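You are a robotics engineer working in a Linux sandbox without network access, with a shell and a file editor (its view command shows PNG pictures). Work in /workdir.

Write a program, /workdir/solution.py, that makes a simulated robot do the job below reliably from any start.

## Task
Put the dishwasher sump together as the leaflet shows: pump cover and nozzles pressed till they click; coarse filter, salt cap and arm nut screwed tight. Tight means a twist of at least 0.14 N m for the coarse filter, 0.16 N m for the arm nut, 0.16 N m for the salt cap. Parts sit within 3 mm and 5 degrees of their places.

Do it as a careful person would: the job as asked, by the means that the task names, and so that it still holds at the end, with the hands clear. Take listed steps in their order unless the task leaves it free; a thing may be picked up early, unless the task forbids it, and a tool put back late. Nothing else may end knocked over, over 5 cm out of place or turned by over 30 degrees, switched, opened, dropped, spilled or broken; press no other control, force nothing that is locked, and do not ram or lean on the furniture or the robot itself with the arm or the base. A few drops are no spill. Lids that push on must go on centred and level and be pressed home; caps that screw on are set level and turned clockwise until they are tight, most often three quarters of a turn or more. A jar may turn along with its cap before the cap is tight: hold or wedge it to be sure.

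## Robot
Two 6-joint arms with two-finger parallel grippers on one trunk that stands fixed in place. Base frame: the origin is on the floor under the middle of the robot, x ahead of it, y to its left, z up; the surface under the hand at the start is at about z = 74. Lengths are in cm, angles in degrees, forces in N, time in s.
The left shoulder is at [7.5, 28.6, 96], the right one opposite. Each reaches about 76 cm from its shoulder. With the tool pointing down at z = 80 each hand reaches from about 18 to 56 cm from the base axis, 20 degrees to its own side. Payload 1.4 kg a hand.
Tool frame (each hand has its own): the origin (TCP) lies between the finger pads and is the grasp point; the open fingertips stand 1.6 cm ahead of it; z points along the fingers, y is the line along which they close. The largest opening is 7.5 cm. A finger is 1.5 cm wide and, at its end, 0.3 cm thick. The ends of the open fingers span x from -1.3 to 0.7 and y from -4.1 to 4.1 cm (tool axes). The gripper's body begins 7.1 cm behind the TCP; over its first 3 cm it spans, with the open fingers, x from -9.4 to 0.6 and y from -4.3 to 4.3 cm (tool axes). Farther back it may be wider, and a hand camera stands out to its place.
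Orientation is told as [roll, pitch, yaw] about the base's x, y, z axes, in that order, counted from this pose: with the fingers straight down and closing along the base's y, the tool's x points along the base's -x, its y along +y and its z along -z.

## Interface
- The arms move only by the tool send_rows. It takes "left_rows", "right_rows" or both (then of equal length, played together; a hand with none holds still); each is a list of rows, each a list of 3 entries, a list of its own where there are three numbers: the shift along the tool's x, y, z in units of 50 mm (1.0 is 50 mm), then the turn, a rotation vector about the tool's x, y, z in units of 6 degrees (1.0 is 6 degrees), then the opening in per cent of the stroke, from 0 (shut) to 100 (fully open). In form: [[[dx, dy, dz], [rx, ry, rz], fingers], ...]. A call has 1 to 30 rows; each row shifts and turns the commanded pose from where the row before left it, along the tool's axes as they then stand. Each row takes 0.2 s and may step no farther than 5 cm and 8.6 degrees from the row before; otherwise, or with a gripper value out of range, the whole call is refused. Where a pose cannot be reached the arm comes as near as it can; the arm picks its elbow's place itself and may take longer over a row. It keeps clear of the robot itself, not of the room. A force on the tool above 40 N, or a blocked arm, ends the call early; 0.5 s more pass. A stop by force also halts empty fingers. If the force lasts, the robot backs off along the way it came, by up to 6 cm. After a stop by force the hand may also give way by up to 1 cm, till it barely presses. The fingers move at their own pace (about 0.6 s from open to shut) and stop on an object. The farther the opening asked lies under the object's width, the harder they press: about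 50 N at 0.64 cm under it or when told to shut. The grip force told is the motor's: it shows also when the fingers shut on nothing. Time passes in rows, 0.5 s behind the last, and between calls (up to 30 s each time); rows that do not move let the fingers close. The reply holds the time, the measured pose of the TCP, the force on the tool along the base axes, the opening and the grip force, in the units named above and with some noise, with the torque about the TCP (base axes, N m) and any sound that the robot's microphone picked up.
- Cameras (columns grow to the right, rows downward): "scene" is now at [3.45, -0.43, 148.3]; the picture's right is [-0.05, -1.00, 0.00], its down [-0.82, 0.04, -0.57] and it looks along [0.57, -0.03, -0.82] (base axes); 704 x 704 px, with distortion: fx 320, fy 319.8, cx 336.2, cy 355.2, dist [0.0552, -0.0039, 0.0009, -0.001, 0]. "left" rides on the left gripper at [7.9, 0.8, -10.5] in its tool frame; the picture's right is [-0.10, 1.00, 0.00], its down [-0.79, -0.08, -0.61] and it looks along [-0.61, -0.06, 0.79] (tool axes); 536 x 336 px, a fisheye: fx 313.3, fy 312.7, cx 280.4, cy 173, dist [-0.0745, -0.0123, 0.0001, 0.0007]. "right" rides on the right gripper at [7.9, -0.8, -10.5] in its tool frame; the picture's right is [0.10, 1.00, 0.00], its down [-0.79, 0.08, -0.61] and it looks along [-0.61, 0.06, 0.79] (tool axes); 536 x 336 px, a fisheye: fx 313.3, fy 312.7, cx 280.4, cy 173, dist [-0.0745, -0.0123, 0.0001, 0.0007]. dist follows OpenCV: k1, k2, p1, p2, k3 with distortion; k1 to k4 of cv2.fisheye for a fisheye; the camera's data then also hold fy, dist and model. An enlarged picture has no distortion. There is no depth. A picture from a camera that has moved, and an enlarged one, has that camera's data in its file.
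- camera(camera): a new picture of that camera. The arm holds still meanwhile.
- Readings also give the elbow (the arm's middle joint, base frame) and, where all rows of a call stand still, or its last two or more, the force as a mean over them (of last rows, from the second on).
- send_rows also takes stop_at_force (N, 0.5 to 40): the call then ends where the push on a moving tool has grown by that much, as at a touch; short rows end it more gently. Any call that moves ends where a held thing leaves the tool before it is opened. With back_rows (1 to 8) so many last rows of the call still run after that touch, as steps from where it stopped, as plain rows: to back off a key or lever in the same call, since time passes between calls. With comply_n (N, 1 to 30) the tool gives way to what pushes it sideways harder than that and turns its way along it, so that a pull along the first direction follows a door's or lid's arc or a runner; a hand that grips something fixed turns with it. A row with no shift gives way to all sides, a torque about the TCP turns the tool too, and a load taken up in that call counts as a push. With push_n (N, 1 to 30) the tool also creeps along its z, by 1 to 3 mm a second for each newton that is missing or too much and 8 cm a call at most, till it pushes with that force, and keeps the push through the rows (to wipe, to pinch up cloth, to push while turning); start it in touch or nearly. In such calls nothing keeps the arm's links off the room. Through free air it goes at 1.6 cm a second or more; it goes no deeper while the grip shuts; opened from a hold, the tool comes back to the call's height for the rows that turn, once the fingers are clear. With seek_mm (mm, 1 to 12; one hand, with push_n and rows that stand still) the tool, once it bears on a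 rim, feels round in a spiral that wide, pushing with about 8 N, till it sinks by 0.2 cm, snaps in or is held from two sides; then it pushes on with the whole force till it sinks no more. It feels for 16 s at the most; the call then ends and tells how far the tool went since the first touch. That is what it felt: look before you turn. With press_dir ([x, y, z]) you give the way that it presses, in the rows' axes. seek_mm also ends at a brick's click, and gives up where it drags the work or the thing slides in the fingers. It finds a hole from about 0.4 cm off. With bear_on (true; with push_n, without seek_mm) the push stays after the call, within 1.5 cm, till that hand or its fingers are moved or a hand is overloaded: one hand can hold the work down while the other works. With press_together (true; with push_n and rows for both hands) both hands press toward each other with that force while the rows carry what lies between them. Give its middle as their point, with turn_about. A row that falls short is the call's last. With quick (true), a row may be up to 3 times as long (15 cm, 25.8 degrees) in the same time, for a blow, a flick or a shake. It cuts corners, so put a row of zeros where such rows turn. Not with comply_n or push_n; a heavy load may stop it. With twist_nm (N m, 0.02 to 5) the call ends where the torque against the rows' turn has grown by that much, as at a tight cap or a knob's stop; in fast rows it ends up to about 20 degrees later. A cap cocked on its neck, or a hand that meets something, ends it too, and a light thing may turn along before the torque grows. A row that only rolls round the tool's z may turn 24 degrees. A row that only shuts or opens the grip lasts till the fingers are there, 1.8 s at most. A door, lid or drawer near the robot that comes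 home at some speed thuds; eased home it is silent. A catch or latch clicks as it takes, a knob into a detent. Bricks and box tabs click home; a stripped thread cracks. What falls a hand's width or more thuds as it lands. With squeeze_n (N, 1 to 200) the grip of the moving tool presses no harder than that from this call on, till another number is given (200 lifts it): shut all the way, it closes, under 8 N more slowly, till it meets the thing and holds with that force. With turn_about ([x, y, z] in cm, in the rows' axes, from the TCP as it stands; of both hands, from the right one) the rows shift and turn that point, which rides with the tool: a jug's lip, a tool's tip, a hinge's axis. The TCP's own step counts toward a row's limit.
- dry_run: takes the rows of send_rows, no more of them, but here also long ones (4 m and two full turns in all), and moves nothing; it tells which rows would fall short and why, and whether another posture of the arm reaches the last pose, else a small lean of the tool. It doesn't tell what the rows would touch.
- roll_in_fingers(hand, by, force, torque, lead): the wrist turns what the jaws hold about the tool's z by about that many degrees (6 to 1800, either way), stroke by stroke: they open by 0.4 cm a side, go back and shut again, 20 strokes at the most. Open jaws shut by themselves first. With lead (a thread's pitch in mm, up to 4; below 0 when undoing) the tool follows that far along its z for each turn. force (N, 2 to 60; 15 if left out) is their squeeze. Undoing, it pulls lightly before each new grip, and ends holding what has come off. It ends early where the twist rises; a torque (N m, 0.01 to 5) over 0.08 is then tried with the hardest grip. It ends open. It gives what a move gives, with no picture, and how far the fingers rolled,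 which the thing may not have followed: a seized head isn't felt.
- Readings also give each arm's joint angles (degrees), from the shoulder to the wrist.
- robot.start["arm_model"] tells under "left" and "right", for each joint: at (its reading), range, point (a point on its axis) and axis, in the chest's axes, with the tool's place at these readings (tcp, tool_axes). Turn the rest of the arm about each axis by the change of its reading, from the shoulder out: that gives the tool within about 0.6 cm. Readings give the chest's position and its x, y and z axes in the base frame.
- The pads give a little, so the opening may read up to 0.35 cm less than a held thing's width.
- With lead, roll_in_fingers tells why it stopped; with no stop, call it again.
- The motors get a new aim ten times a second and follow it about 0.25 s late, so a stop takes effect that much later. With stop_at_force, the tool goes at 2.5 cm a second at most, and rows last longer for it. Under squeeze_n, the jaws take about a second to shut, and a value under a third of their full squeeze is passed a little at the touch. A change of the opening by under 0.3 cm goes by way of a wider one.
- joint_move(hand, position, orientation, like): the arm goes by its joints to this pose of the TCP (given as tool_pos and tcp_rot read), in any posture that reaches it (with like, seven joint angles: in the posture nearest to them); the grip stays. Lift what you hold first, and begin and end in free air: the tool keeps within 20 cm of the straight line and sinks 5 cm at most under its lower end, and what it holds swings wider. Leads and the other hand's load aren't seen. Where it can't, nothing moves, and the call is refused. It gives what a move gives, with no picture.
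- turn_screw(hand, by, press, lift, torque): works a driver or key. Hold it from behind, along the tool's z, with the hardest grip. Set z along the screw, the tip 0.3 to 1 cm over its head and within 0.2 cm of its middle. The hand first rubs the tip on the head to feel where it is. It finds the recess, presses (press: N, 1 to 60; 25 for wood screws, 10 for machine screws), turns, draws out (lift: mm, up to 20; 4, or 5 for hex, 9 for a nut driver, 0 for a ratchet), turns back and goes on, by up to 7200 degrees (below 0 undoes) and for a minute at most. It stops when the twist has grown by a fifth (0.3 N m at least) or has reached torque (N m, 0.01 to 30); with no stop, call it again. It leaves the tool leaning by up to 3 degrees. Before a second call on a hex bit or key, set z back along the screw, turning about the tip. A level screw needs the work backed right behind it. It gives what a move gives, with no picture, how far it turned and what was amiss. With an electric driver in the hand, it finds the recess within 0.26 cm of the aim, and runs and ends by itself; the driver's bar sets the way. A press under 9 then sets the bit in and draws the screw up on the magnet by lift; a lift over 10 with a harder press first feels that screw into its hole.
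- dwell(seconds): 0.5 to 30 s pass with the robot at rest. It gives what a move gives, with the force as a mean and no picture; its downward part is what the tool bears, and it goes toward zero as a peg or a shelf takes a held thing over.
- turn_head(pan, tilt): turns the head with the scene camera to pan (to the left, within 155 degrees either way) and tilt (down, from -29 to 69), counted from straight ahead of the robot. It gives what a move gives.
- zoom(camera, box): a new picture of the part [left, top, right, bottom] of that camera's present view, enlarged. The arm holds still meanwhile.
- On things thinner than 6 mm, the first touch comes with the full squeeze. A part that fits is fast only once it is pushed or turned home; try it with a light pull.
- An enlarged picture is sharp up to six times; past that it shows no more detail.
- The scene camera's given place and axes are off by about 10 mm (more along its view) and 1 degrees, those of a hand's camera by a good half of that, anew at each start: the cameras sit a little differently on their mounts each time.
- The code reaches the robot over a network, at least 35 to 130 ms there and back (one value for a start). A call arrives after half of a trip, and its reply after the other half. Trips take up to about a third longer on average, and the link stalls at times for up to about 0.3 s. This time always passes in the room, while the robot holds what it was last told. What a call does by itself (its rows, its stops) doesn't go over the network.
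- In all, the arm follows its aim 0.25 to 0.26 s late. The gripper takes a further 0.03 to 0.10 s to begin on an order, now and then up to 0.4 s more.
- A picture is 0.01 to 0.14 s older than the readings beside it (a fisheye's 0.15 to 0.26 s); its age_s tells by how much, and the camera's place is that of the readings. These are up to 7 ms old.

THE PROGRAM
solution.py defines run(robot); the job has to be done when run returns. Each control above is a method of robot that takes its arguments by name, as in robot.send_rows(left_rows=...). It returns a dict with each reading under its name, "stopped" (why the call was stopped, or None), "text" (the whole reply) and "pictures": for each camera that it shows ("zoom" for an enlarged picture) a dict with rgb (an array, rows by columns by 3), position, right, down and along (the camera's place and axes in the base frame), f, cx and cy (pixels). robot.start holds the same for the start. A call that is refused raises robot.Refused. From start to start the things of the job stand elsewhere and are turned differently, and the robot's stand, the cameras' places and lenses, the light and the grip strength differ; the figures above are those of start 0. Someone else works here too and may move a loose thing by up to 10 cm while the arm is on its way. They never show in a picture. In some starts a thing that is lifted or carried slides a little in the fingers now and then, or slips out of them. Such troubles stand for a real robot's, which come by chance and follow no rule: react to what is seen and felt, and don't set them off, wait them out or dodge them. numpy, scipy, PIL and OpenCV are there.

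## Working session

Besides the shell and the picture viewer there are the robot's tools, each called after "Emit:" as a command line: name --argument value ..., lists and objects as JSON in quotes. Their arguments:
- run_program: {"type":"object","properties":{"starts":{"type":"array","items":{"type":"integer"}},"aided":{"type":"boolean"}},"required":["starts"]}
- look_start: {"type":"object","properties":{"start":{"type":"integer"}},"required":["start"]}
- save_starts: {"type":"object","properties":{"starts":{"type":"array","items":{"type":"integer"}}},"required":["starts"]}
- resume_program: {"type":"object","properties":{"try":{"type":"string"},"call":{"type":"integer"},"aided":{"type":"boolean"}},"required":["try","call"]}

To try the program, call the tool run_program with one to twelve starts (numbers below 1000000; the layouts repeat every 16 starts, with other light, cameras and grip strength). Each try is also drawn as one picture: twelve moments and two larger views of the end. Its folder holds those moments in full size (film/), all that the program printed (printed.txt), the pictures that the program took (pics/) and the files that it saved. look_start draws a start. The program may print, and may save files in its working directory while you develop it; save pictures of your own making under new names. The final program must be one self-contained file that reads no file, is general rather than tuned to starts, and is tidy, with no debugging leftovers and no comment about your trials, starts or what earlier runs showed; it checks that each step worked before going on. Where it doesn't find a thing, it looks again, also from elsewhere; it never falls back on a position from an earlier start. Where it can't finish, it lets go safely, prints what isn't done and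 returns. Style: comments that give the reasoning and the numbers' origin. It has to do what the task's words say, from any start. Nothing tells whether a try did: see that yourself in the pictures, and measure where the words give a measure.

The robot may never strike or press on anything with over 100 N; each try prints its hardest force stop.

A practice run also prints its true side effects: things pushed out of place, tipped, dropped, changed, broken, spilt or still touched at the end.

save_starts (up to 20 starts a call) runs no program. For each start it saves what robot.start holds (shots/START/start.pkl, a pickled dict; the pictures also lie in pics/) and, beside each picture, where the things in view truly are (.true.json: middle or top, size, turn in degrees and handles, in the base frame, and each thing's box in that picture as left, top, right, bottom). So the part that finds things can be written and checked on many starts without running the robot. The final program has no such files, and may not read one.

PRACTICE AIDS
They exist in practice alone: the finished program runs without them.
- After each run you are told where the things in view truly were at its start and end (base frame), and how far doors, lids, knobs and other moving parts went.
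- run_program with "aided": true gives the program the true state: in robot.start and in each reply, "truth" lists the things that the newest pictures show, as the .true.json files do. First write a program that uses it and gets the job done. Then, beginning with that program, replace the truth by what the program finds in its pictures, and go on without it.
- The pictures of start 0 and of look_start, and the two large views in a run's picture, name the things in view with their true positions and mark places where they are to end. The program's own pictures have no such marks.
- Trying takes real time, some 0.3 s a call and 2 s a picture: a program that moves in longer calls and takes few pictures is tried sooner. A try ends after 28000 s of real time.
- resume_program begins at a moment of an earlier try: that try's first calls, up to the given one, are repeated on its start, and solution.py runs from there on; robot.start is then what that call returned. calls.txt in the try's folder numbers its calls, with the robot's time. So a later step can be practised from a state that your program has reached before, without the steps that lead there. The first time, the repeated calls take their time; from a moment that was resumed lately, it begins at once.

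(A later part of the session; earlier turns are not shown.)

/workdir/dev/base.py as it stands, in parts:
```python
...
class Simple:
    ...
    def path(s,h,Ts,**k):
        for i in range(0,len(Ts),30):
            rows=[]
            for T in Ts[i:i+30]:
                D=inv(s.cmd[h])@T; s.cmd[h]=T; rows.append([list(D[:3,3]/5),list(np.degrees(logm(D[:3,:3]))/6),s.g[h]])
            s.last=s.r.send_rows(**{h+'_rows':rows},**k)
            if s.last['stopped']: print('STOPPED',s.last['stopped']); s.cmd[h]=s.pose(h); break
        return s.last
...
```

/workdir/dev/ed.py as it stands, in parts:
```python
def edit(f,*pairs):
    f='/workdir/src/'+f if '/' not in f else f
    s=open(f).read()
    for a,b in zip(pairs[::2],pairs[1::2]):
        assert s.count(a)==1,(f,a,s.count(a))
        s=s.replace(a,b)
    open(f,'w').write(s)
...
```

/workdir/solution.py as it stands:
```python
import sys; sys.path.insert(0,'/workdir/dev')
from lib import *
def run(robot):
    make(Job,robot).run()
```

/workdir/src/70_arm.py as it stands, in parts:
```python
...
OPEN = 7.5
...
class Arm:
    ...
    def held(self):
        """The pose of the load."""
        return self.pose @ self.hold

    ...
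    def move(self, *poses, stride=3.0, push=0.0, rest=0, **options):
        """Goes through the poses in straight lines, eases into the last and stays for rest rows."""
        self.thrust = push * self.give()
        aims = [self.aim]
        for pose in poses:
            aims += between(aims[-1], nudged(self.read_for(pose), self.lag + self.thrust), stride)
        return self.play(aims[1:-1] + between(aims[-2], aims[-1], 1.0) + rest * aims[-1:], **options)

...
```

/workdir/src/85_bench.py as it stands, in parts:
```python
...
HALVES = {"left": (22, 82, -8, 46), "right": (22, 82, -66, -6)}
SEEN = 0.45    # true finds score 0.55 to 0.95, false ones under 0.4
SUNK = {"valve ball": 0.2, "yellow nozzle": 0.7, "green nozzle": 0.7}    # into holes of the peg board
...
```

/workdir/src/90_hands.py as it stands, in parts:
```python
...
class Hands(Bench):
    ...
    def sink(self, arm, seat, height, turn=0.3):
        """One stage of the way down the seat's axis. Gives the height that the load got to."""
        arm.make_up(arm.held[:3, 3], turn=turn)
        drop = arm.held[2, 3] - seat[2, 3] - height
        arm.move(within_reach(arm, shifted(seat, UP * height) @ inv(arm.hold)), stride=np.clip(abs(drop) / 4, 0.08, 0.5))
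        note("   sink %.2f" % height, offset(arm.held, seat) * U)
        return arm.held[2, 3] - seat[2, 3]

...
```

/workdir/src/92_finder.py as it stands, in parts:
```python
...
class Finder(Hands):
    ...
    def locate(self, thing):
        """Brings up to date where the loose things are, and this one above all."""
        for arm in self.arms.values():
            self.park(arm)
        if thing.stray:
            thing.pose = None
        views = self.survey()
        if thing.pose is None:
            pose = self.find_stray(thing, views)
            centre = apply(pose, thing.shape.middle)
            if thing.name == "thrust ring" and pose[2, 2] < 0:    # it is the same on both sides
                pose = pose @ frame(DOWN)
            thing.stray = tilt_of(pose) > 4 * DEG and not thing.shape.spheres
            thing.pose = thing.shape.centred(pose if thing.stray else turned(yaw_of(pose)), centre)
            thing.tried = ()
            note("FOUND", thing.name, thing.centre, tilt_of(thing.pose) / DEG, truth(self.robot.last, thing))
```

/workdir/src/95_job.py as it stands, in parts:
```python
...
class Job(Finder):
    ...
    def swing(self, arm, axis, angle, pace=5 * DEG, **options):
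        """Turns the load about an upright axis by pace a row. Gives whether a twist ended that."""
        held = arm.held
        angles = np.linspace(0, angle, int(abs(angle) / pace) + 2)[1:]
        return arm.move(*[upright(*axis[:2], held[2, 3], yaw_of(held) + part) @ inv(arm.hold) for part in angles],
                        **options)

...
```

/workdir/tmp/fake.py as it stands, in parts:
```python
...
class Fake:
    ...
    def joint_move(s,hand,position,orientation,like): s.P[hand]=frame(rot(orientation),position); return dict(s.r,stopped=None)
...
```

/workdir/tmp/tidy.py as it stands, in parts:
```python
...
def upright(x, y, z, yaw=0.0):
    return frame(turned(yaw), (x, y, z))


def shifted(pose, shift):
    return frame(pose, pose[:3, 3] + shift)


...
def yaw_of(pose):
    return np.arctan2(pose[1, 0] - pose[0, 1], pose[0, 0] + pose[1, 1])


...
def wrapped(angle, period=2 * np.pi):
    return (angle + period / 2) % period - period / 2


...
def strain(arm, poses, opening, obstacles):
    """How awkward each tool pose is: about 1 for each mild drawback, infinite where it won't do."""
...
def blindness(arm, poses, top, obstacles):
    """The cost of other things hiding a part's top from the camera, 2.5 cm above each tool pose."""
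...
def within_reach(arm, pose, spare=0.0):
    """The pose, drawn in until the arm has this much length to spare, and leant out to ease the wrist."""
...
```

```bash
cd /workdir && python - <<'E'
import sys; sys.path.insert(0,'dev')
from ed import *
edit('src/92_finder.py','''        if thing.stray:
            thing.pose = None
''','''        if thing.stray or thing.tried and not thing.fast:    # a long part half fits its old place still
            thing.pose = None
''')
E
cat src/00_head.txt src/10_geometry.py src/20_shape.py src/30_view.py src/40_fit.py
```

```text
"""Puts the dishwasher sump together in the order of its leaflet.

Every part has a small model of its edges and its colour. The scene camera finds the parts; the
hand cameras then fit the same models to close pictures of the part, of the part in the fingers,
and of the sump. The arms' readings are off by millimetres and degrees, so each sighting also
teaches the arm its error there. Parts are lowered in stages, pressed until a click is heard or
screwed until the twist stops the hand, and each is looked at on its seat before the next is taken.
"""
import collections
import contextlib
import dataclasses
import functools
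import itertools

import cv2
import numpy as np
from scipy.linalg import block_diag
from scipy.spatial.transform import Rotation

# ----------------------------------------------------------------------------------------------
# Geometry. Lengths are in cm, angles in radians, poses are 4 x 4 matrices.
# ----------------------------------------------------------------------------------------------
DEG = np.pi / 180
UP = np.array([0.0, 0.0, 1.0])
inv = np.linalg.inv
norm = np.linalg.norm


def rotation(vector):
    return cv2.Rodrigues(np.asarray(vector, float))[0]


def rotvec(matrix):
    return Rotation.from_matrix(matrix[:3, :3]).as_rotvec()


def turned(angle):
    return rotation([0, 0, angle])


def frame(axes=None, origin=(0, 0, 0)):
    pose = np.eye(4)
    if axes is not None:
        pose[:3, :3] = axes[:3, :3]
    pose[:3, 3] = origin
    return pose


def upright(x, y, z, yaw=0.0):
    return frame(turned(yaw), (x, y, z))


def shifted(pose, shift):
    return frame(pose, pose[:3, 3] + shift)


def nudged(pose, step):
    """The pose shifted by step[:3] and turned about its own origin by step[3:]."""
    return frame(rotation(step[3:]) @ pose[:3, :3], pose[:3, 3] + step[:3])


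def offset(pose, base):
    """The step that nudges base into pose."""
    return np.r_[pose[:3, 3] - base[:3, 3], rotvec(pose[:3, :3] @ base[:3, :3].T)]


def apply(pose, points):
    return np.asarray(points, float) @ pose[:3, :3].T + pose[:3, 3]


def yaw_of(pose):
    return np.arctan2(pose[1, 0] - pose[0, 1], pose[0, 0] + pose[1, 1])


def tilt_of(pose):
    return np.arccos(np.clip(pose[2, 2], -1, 1))


def wrapped(angle, period=2 * np.pi):
    return (angle + period / 2) % period - period / 2


def best_first(entries):
    """Entries that begin with their score, sorted by it."""
    return sorted(entries, key=lambda entry: -entry[0])


def unit(vectors):
    return vectors / np.maximum(norm(vectors, axis=-1, keepdims=True), 1e-12)


class Shape:
    """A rigid thing as the cameras see it: points along its edges, and the surfaces that hide."""

    def __init__(self, spacing):
        self.spacing = spacing
        self.points = np.zeros((0, 3))
        self.tangents = np.zeros((0, 3))
        self.bands = []     # turned surfaces: x, y, r0, z0, r1, z1
        self.flanks = []    # those of them whose outline shows
        self.blocks = []    # lowest and highest corner
        self.spheres = []   # height of the centre, radius

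    def _along(self, length):
        count = max(2, int(length / self.spacing + 0.37))
        return (np.arange(count)[:, None] + 0.5) / count

    def _add(self, points, tangents):
        self.points = np.vstack([self.points, points])
        self.tangents = np.vstack([self.tangents, np.broadcast_to(tangents, points.shape)])
        return self

    def lines(self, *corners):
        corners = np.array(corners, float)
        for a, b in zip(corners, corners[1:]):
            self._add(a + (b - a) * self._along(norm(b - a)), unit(b - a))
        return self

    def rectangle(self, x0, x1, y0, y1, z):
        return self.lines((x0, y0, z), (x1, y0, z), (x1, y1, z), (x0, y1, z), (x0, y0, z))

    def box(self, x, y, z0, z1, solid=True):
        """A centred box that reaches x and y to either side, with its twelve edges."""
        for corner in itertools.product((-x, x), (-y, y)):
            self.lines((*corner, z0), (*corner, z1))
        self.rectangle(-x, x, -y, y, z0).rectangle(-x, x, -y, y, z1)
        return self.block(-x, x, -y, y, z0, z1) if solid else self

    def circle(self, radius, z, at=(0, 0)):
        angle = 2 * np.pi * self._along(max(2 * np.pi * radius, 16 * self.spacing))
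        cos, sin = np.cos(angle), np.sin(angle)
        return self._add(np.hstack([cos, sin, 0 * cos]) * radius + (*at, z),
                         np.hstack([-sin, cos, 0 * cos]))

    def block(self, x0, x1, y0, y1, z0, z1):
        self.blocks.append(((x0, y0, z0), (x1, y1, z1)))
        return self

    def sphere(self, z, radius):
        self.spheres.append((z, radius))
        return self

    def lathe(self, profile, at=(0, 0), faint=()):
        """A turned body from its (radius, height) corners; the faint ones show no usable edge."""
        for index, (radius, z) in enumerate(profile):
            if radius > 0 and index not in faint:
                self.circle(radius, z, at)
        for (r0, z0), (r1, z1) in zip(profile, profile[1:]):
            self.bands.append((*at, r0, z0, r1, z1))
            if z1 - z0 > 0.25:
                self.flanks.append((*at, r0, z0, r1, z1))
        return self

    def hull(self):
        """Up to about 120 points that mark out the room that the thing takes."""
        ways = unit(np.array(list(itertools.product((-1, 0, 1), repeat=3))))
        balls = [z * UP + radius * ways for z, radius in self.spheres]
        return np.vstack([self.points[::len(self.points) // 120 + 1], *balls])

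    def middle(self):
        return UP * self.hull[:, 2].max() / 2

    def reach(self):
        return norm(self.hull[:, :2], axis=1).max()

    def size(self):
        return norm(self.hull - self.middle, axis=1).max()

    def centred(self, axes, centre):
        return frame(axes, centre - axes[:3, :3] @ self.middle)

    def lying(self, axes, spot):
        """The pose with these axes in which it touches the level of spot, its middle over that."""
        depth = -((np.vstack([self.points, self.hull]) - self.middle) @ axes[2, :3]).min()
        return self.centred(axes, spot + depth * UP)

    def distance(self, points):
        """How far points (any leading axes) are from the surface; below zero inside a block."""
        nearest = np.full(points.shape[:-1], np.inf)
        for low, high in self.blocks:
            out = np.maximum(low - points, points - high)
            nearest = np.minimum(nearest, norm(np.maximum(out, 0), axis=-1) + np.minimum(out.max(-1), 0))
        for x, y, r0, z0, r1, z1 in self.bands:
            r, z = np.hypot(points[..., 0] - x, points[..., 1] - y) - r0, points[..., 2] - z0
            share = np.clip((r * (r1 - r0) + z * (z1 - z0)) / ((r1 - r0) ** 2 + (z1 - z0) ** 2), 0, 1)
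            nearest = np.minimum(nearest, np.hypot(r - share * (r1 - r0), z - share * (z1 - z0)))
        for z, radius in self.spheres:
            nearest = np.minimum(nearest, norm(points - z * UP, axis=-1) - radius)
        return nearest

    def edges(self, eye):
        """Edge points and their directions, with the outlines of round bodies seen from eye."""
        points, tangents = [self.points], [self.tangents]
        for x, y, r0, z0, r1, z1 in self.flanks:
            cosine = (r0 + (r1 - r0) * (eye[2] - z0) / (z1 - z0)) / (np.hypot(eye[0] - x, eye[1] - y) + 1e-9)
            for side in (-1, 1) if abs(cosine) < 0.9 else ():
                angle = np.arctan2(eye[1] - y, eye[0] - x) + side * np.arccos(cosine)
                out = np.array([np.cos(angle), np.sin(angle), 0])
                a, b = out * r0 + (x, y, z0), out * r1 + (x, y, z1)
                points.append(a + (b - a) * self._along(z1 - z0))
                tangents.append(np.broadcast_to(unit(b - a), points[-1].shape))
        for z, radius in self.spheres:
            away = eye - z * UP
            across = unit(np.cross(away, (0.6, 0.8, 0)))
            upward = np.cross(unit(away), across)
            angle = 2 * np.pi * self._along(2 * np.pi * radius)
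            ratio = radius ** 2 / (away @ away)
            points.append(z * UP + away * ratio + radius * np.sqrt(1 - ratio)
                          * (np.cos(angle) * across + np.sin(angle) * upward))
            tangents.append(np.cos(angle) * upward - np.sin(angle) * across)
        return np.vstack(points), np.vstack(tangents)

    def hides(self, eye, points, skin=0.04):
        """Which of the points lie behind a surface by more than skin, seen from eye."""
        ray = unit(eye - points)
        ray[np.abs(ray) < 1e-9] = 1e-9
        reach = norm(eye - points, axis=1)
        hidden = np.zeros(len(points), bool)
        dx, dy, dz = ray.T
        for low, high in self.blocks:
            a, b = (low - points) / ray, (high - points) / ray
            enter, leave = np.minimum(a, b).max(1), np.maximum(a, b).min(1)
            hidden |= (leave > enter + 0.04) & (leave > skin) & (enter < reach)
        for x, y, r0, z0, r1, z1 in self.bands:
            px, py, pz = (points - (x, y, z0)).T
            if abs(z1 - z0) < 0.01:
                t = -pz / dz
                r = np.hypot(px + t * dx, py + t * dy)
                hidden |= (t > skin) & (t < reach) & ((r - r0) * (r - r1) < 0)
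                continue
            slope = (r1 - r0) / (z1 - z0)
            r = r0 + slope * pz
            a = dx * dx + dy * dy - (slope * dz) ** 2 + 1e-12
            b = px * dx + py * dy - r * slope * dz
            root = b * b - a * (px * px + py * py - r * r)
            for sign in (-1, 1):
                t = (sign * np.sqrt(np.abs(root)) - b) / a
                share = (pz + t * dz) / (z1 - z0)
                hidden |= (root > 0) & (t > skin) & (t < reach) & (share > 0) & (share < 1)
        for z, radius in self.spheres:
            t = ((z * UP - points) * ray).sum(1)
            hidden |= (t > skin) & (norm(points + t[:, None] * ray - z * UP, axis=1) < radius)
        return hidden


class View:
    """An enlarged picture, which is a plain pinhole view, and where its camera is thought to be."""

    def __init__(self, picture, pose):
        self.rgb = np.asarray(picture["rgb"])
        self.size = self.rgb.shape[0]
        self.f = float(picture["f"])
        self.centre = np.array([picture["cx"], picture["cy"]], float) - 0.5
        self.pose = pose
        self.blind = np.zeros(self.rgb.shape[:2], np.uint8)    # where the robot itself shows
        # The square root lifts edges in the dark tub to the weight of those on the bright table;
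        # colour counts more than brightness, because shadows have none.
        red, green, blue = cv2.split(20 * np.sqrt(self.rgb.astype(np.float32) + 8))
        self.image = cv2.merge([cv2.GaussianBlur((red + green + blue) / 3, (0, 0), 0.6),
                                cv2.GaussianBlur(0.9 * (red - green), (0, 0), 0.9),
                                cv2.GaussianBlur(0.3 * (red + green - 2 * blue), (0, 0), 0.9)])
        self._maps = {}

    def project(self, points):
        """Pixels of points that are given in the camera's frame."""
        return self.centre + self.f * points[..., :2] / np.maximum(points[..., 2:], 0.1)

    def pixels(self, points):
        return self.project(apply(inv(self.pose), points))

    def ground(self, pixels, z):
        """Where the rays through these pixels meet the height z."""
        flat = (np.asarray(pixels, float) - self.centre) / self.f
        rays = flat @ self.pose[:3, :2].T + self.pose[:3, 2]
        return self.pose[:3, 3] + rays * (z - self.pose[2, 3]) / rays[..., 2:]

    def shows(self, pixels, margin=4):
        inside = ((pixels > margin) & (pixels < self.size - 1 - margin)).all(-1)
        index = np.clip(pixels, 0, self.size - 1).astype(int)
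        return inside & (self.blind[index[..., 1], index[..., 0]] == 0)

    def edges(self, things, others=()):
        """The visible edge points and directions of things, a list of (shape, pose).

        others may hide them. Edges that pass close behind another thing are left out too,
        because it is just how the two stand to each other that is not yet known."""
        eye = self.pose[:3, 3]
        found = [(pose, *shape.edges(apply(inv(pose), eye))) for shape, pose in things]
        points = np.vstack([apply(pose, p) for pose, p, _ in found])
        tangents = np.vstack([t @ pose[:3, :3].T for pose, _, t in found])
        keep = self.shows(self.pixels(points)) & ((points - eye) @ self.pose[:3, 2] > 3)
        keep &= np.abs((unit(points - eye) * tangents).sum(1)) < 0.97
        points, tangents = points[keep], tangents[keep]
        beside = [0.12 * sign * self.pose[:3, axis] for axis in (0, 1) for sign in (-1, 1)]
        for group, shifts, skin in ((things, [0], 0.04), (others, beside, 0.5)):
            for (shape, pose), shift in itertools.product(group, shifts):
                back = inv(pose)
                keep = ~shape.hides(apply(back, eye), apply(back, points + shift), skin)
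                points, tangents = points[keep], tangents[keep]
        return points, tangents

    def outline(self, points, tangents):
        """Pixels and unit normals of edge points."""
        pixels = self.pixels(points)
        along = unit(self.pixels(points + 0.01 * tangents) - pixels)
        return pixels, along[:, ::-1] * (1, -1)

    def crossings(self, pixels, normals, reach, count=5):
        """The strongest edges along each normal: their distances and strengths (0 to 1)."""
        steps = np.arange(-reach - 2, reach + 3, dtype=np.float32)
        total = 0
        for aside in (-2.4, -1.2, 0, 1.2, 2.4):
            grid = ((pixels + aside * normals[:, ::-1] * (1, -1))[:, None]
                    + steps[:, None] * normals[:, None]).astype(np.float32)
            total = total + cv2.remap(self.image, grid, None, cv2.INTER_LINEAR,
                                      borderMode=cv2.BORDER_REPLICATE)
        slope = norm(total[:, 2:] - total[:, :-2], axis=2) / 10
        before, here, after = slope[:, :-2], slope[:, 1:-1], slope[:, 2:]
        peaks = np.where((here >= before) & (here > after), here, 0)
        places = steps[2:-2] + 0.5 * (after - before) / np.maximum(2 * here - before - after, 1e-6)
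        order = np.argsort(-peaks, axis=1)[:, :count]
        peaks = np.take_along_axis(peaks, order, 1)
        places = np.where(peaks > 0, np.take_along_axis(places, order, 1), 99)
        peaks = np.maximum(peaks - 0.6, 0)    # the cameras' grain gives slopes up to about 0.6
        return places, peaks / (peaks + 1.5)

    def tints(self):
        """Brightness, redness and blueness as logarithms."""
        red, green, blue = cv2.split(np.log(cv2.GaussianBlur(self.rgb.astype(np.float32), (0, 0), 1) + 8))
        return cv2.merge([green, red - green, blue - green])

    def thumbnail(self):
        """The tints of every third pixel."""
        return self.tints[::3, ::3].copy()

    def mat(self):
        """The tints of the table's mat, which fills most of a wide picture."""
        return np.median(self.tints[self.size // 4:-self.size // 4:4, ::4], axis=(0, 1))

    def tints_at(self, pixels):
        """Counted from those of the mat, which takes out the light and the colour cast."""
        index = np.clip(np.round(pixels), 0, self.size - 1).astype(int)
        return self.tints[index[..., 1], index[..., 0]] - self.mat

    def likeness(self, colour, pixels, shade=0.35):
        """How like the colour the picture is at these pixels (0 to 1, over the last axis but one)."""
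        miss = self.tints_at(pixels) - colour
        leeway = 0.06 + 0.3 * norm(colour[1:])    # a glint pales a strong colour
        hue = np.exp(-0.5 * (miss[..., 1:] ** 2).sum(-1) / leeway ** 2).mean(-1)
        return hue * np.exp(-0.5 * (miss[..., 0].mean(-1) / shade) ** 2)

    def lattice(self, step):
        return np.mgrid[:self.size:step, :self.size:step].T

    def edge_maps(self, slack):
        """For eight directions: how near each pixel is to an edge that runs that way (0 to 1)."""
        if slack not in self._maps:
            image = cv2.GaussianBlur(self.image, (0, 0), 0.9)
            gx, gy = (cv2.Sobel(image, cv2.CV_32F, a, 1 - a) / 8 for a in (1, 0))
            xx, yy, xy = (gx * gx).sum(2), (gy * gy).sum(2), (gx * gy).sum(2)
            strength = np.maximum(np.hypot(xx - yy, 2 * xy) ** 0.5 - 0.7, 0)
            strength /= strength + 1.2
            angle = 0.5 * np.arctan2(2 * xy, xx - yy)
            disc = cv2.getStructuringElement(cv2.MORPH_ELLIPSE, (2 * (slack // 2) + 1,) * 2)
            maps = []
            for direction in np.arange(8) * np.pi / 8:
                agrees = np.clip(1.8 - np.abs(wrapped(angle - direction, np.pi)) / 0.24, 0, 1)
                spread = cv2.dilate((strength * agrees).astype(np.float32), disc)
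                maps.append(cv2.GaussianBlur(spread, (0, 0), 0.4 * slack))
            self._maps[slack] = np.array(maps)
        return self._maps[slack]

    def match(self, pixels, normals, slack):
        """How well outlines (any leading axes, then points) lie on edges of the picture."""
        direction = np.round(np.arctan2(normals[..., 1], normals[..., 0]) * 8 / np.pi).astype(int) % 8
        index = np.clip(np.round(pixels), 0, self.size - 1).astype(int)
        near = self.edge_maps(slack)[direction, index[..., 1], index[..., 0]]
        return np.where(self.shows(pixels, 1), near, 0.15).mean(-1)


# quality: share of the visible edges that were found; spread: covariance of a nudge of the pose.
Fit = collections.namedtuple("Fit", "pose quality spread count")


def doubt(across, height, tilt, yaw):
    """A covariance for nudges, from standard deviations in cm and degrees."""
    return np.diag([across, across, height, tilt * DEG, tilt * DEG, yaw * DEG]) ** 2 + 1e-10 * np.eye(6)


def lever(arm):
    """Turns a nudge about one point into the same motion told about a point arm further on."""
    matrix = np.eye(6)
    matrix[:3, 3:] = np.cross(arm, np.eye(3))
    return matrix


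def normal_motion(view, points, normals, pivot):
    """How far each edge point moves along its normal, in pixels, per unit of a nudge about pivot."""
    local = apply(inv(view.pose), points)
    depth = local[:, 2:]
    inward = -(normals * local[:, :2]).sum(1, keepdims=True) / depth
    by_shift = view.f / depth * np.hstack([normals, inward]) @ view.pose[:3, :3].T
    return np.hstack([by_shift, np.cross(points - pivot, by_shift)])


def likely_poses(view, parts, pose, prior, others, count):
    """A random search through the prior that narrows down; gives the few best distinct poses."""
    points, tangents = view.edges([(shape, pose @ place) for shape, place in parts], others)
    if len(points) < 12:
        return []
    random = np.random.default_rng(0)
    some = random.permutation(len(points))[:220]
    points = points[some]
    normals = view.outline(points, tangents[some])[1]
    root = np.linalg.cholesky(prior)
    motion = normal_motion(view, points, normals, pose[:3, 3]) @ root / np.sqrt(len(points))
    _, gains, axes = np.linalg.svd(motion, full_matrices=False)
    root = root @ axes.T
    draws = 1.2 * random.standard_normal((int(np.clip(np.prod(1 + gains / 1.5) * 12, 300, 6000)), 6))
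    for slack in (11, 7, 3) if gains[0] > 6 else (5, 3):
        steps = draws @ root.T
        turns = Rotation.from_rotvec(-steps[:, 3:]).as_matrix()
        pixels = view.pixels((points - pose[:3, 3]) @ turns + (pose[:3, 3] + steps[:, :3])[:, None])
        order = np.argsort(0.003 * (draws ** 2).sum(1) - view.match(pixels, normals, slack))[:400]
        best = []
        while len(order) and len(best) < 24:
            best.append(order[0])
            order = order[norm((draws[order] - draws[order[0]]) * gains, axis=1) > 1 + slack / 3]
        kept = draws[best]
        scatter = random.standard_normal((50, *kept.shape)) * np.minimum(0.2 * slack / gains, 0.6)
        draws = np.vstack([kept, (kept + scatter).reshape(-1, 6)])
    return [nudged(pose, root @ draw) for draw in kept[:count]]


def snapped(views, parts, pose, guess, prior, others, widths=(3.0, 1.5, 0.8)):
    """Pulls the model's edges on to the nearest edges of the pictures, ever more choosily."""
    stiffness = inv(prior)
    for width in widths:
        motions, places, strengths, weights = [], [], [], []
        for view in views:
            points, tangents = view.edges([(shape, pose @ place) for shape, place in parts], others)
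            if len(points) < 8:
                continue
            pixels, normals = view.outline(points, tangents)
            motions.append(normal_motion(view, points, normals, pose[:3, 3]))
            place, strength = view.crossings(pixels, normals, int(3 * width) + 2)
            places.append(place)
            strengths.append(strength)
            # Points less than 8 pixels apart share their errors, so they share their weight.
            apart = np.median(norm(np.diff(pixels, axis=0), axis=1))
            weights.append(np.full(len(points), min(apart / 8, 1)))
        if not motions:
            return Fit(guess, 0.0, prior, 0)
        motion, place, strength, weight = map(np.concatenate, (motions, places, strengths, weights))
        step, gone = np.zeros(6), offset(pose, guess)
        for narrowing in (1, 1, 0.8, 0.8, 0.65, 0.65):
            miss = place - (motion @ step)[:, None]
            pull = strength ** 2 * np.exp(-0.5 * (miss / (width * narrowing)) ** 2)
            pull *= (weight / (pull.sum(1) + 0.15) / (width * narrowing) ** 2)[:, None]
            known = stiffness + motion.T @ (motion * pull.sum(1, keepdims=True))
            step = np.linalg.solve(known, motion.T @ (pull * place).sum(1) - stiffness @ gone)
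        pose = nudged(pose, step)
    miss = place - (motion @ step)[:, None]
    found = (np.minimum(strength / 0.5, 1) * np.exp(-0.5 * miss ** 2)).max(1)
    return Fit(pose, np.average(found, weights=weight), inv(known), len(found))


def fitted(views, parts, guess, prior, others=(), tries=3):
    """The pose near guess at which parts, a list of (shape, place), best explain the pictures."""
    starts = [guess] + likely_poses(views[0], parts, guess, prior, others, tries)
    fits = [snapped(views, parts, start, guess, prior, others) for start in starts]
    most = max(fit.count for fit in fits) + 1

    def merit(fit):
        gone = offset(fit.pose, guess)
        return fit.quality * (fit.count / most) ** 0.3 - 0.002 * gone @ np.linalg.solve(prior, gone)

    return max(fits, key=merit)
```

```bash
cd /workdir && python dev/build.py tmp/tidy.py; awk 'length>120{print NR": "$0}' tmp/tidy.py; cat dev/build.py
```

```text
unused []
undefined ['trouble']
long [(920, 122), (1291, 121), (1665, 121), (2019, 123), (2079, 121)] 2181 lines
920:             reply = self.robot.joint_move(hand=self.side, position=self.read[:3, 3].tolist(), orientation=angles.tolist(),
1291:     cost = strain(arm, poses, OPEN, obstacles) + blindness(arm, poses, centre + 0.6 * UP, obstacles) + 6 * poses[:, 2, 2]
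1665:         arm.move(within_reach(arm, shifted(seat, UP * height) @ inv(arm.hold)), stride=np.clip(abs(drop) / 4, 0.08, 0.5))
2019:         thing.pose = upright(*seat[:2, 3], np.clip(arm.held[2, 3], seat[2, 3], seat[2, 3] + step.thread), yaw_of(arm.held))
2079:                 self.swing(plan.arm, seat[:3, 3], np.clip(wrapped(yaw_of(seat) - yaw_of(plan.arm.held)), -0.2, 0.2), DEG)
import ast,glob,re,sys
src=open('/workdir/src/00_head.txt').read()+''.join(open(f).read() for f in sorted(glob.glob('/workdir/src/*.py')))
lines=src.split('\n'); drop=set()
def devcall(n): return isinstance(n,ast.Expr) and isinstance(n.value,ast.Call) and getattr(n.value.func,'id','') in('note','dump')
for n in ast.walk(ast.parse(src)):
    if devcall(n): drop|=set(range(n.lineno-1,n.end_lineno))
out='\n'.join(l for i,l in enumerate(lines) if i not in drop and not l.rstrip().endswith('#dev'))
out=re.sub(r'\n{4,}','\n\n\n',out).rstrip()+'\n'
tree=ast.parse(out)
for w in('note(','dump(','truth','extra(','checkpoint','#dev','open(',' U)','robot.last'):
    bad=[l for l in out.split('\n') if re.search(r'(?<![\w_])'+re.escape(w),l)]
    assert not bad,(w,bad)
names={n.id for n in ast.walk(tree) if isinstance(n,ast.Name) and isinstance(n.ctx,ast.Load)}
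attrs={n.attr for n in ast.walk(tree) if isinstance(n,ast.Attribute) and isinstance(n.ctx,ast.Load)}
defs={n.name for n in ast.walk(tree) if isinstance(n,(ast.FunctionDef,ast.ClassDef))}|{n.id for n in ast.walk(tree) if isinstance(n,ast.Name) and isinstance(n.ctx,ast.Store)}|{n.attr for n in ast.walk(tree) if isinstance(n,ast.Attribute) and isinstance(n.ctx,ast.Store)}|{a.arg for n in ast.walk(tree) if isinstance(n,ast.arguments) for a in n.args+n.kwonlyargs+[x for x in(n.vararg,n.kwarg) if x]}
import builtins
imported={(a.asname or a.name) for n in ast.walk(tree) if isinstance(n,(ast.Import,ast.ImportFrom)) for a in n.names}
print('unused',sorted((defs|imported)-names-attrs-{'_','run','__init__'})); print('undefined',sorted(names-defs-imported-set(dir(builtins))))
print('long',[(i+1,len(l)) for i,l in enumerate(out.split('\n')) if len(l)>120], len(out.split('\n')),'lines')
open(sys.argv[1] if sys.argv[1:] else '/workdir/solution.py','w').write(out)
```

```bash
cd /workdir && python - <<'E'
import sys; sys.path.insert(0,'dev')
from ed import *
edit('src/70_arm.py','''            reply = self.robot.joint_move(hand=self.side, position=self.read[:3, 3].tolist(), orientation=angles.tolist(),
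                                          like=self.reply[self.side + "_joint angles"])''','''            reply = self.robot.joint_move(hand=self.side, position=self.read[:3, 3].tolist(),
                                          orientation=angles.tolist(), like=self.reply[self.side + "_joint angles"])''')
edit('src/82_stray.py','''    cost = strain(arm, poses, OPEN, obstacles) + blindness(arm, poses, centre + 0.6 * UP, obstacles) + 6 * poses[:, 2, 2]
''','''    cost = strain(arm, poses, OPEN, obstacles) + blindness(arm, poses, centre + 0.6 * UP, obstacles)
    cost += 6 * poses[:, 2, 2]    # from above, less is hidden
''')
edit('src/90_hands.py','''        drop = arm.held[2, 3] - seat[2, 3] - height
        arm.move(within_reach(arm, shifted(seat, UP * height) @ inv(arm.hold)), stride=np.clip(abs(drop) / 4, 0.08, 0.5))
''','''        stride = np.clip(abs(arm.held[2, 3] - seat[2, 3] - height) / 4, 0.08, 0.5)
        arm.move(within_reach(arm, shifted(seat, UP * height) @ inv(arm.hold)), stride=stride)
''')
edit('src/95_job.py','''        thing.pose = upright(*seat[:2, 3], np.clip(arm.held[2, 3], seat[2, 3], seat[2, 3] + step.thread), yaw_of(arm.held))
''','''        height = np.clip(arm.held[2, 3], seat[2, 3], seat[2, 3] + step.thread)
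        thing.pose = upright(*seat[:2, 3], height, yaw_of(arm.held))
''','''                self.swing(plan.arm, seat[:3, 3], np.clip(wrapped(yaw_of(seat) - yaw_of(plan.arm.held)), -0.2, 0.2), DEG)
''','''                angle = wrapped(yaw_of(seat) - yaw_of(plan.arm.held))
                self.swing(plan.arm, seat[:3, 3], np.clip(angle, -0.2, 0.2), DEG)
''')
edit('src/85_bench.py','SEEN = 0.45    # true finds score 0.55 to 0.95, false ones under 0.4','SEEN = 0.45    # share of a thing\'s edges that has to show; by chance, clutter matches up to 0.4')
E
python dev/build.py; grep -n '#\|"""' solution.py | grep -v '# -----' | cut -c1-170 | sed 's/^\([0-9]*\): *\(.*    \)\?#/\1 #/' | grep -i 'start\|run\|trial\|earlier\|showed\|was \|were \|tried\|test'
```

```text
unused []
undefined ['trouble']
long [] 2184 lines
363:        """For eight directions: how near each pixel is to an edge that runs that way (0 to 1)."""
388 # quality: share of the visible edges that were found; spread: covariance of a nudge of the pose.
489 # The kit. Its sizes were measured by fitting these same models to close pictures from many sides.
581 # the last scene pictures in which it stood where it was expected
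639 # its foot meets a rim that it has to pass; thread: how high it is where its thread starts;
843 # the tool's pose in the load's frame when it was taken
899:        """Sends the aim through these poses. Gives whether a twist that was asked for ended that."""
961:        Even so it shakes the joints loose, and about a third of the lag, which was friction, goes."""
1012 # to z = 86, by dry_run. 2.5 cm are added for the error of the scene camera.
1097 # grasp: the tool in the thing's frame; seat: the thing's pose at the end, if one was asked for.
1122 # what went wrong is tried again some 20 degrees differently
1136:    """The pitch, and the yaw to start from, at which the hand turns the thing most easily."""
1643 # The first time it has most likely been moved; the second, it does not lie as was thought.
1793:        """Yields (picture, an earlier one like it if there is one, the means to enlarge a part of it)s."""
1962:        """Starts a thread with a first stroke under light pressure, and tries it with a light pull."""
1999:        """Lets go of a part on its thread, swings back to the yaw start and takes it again."""
```

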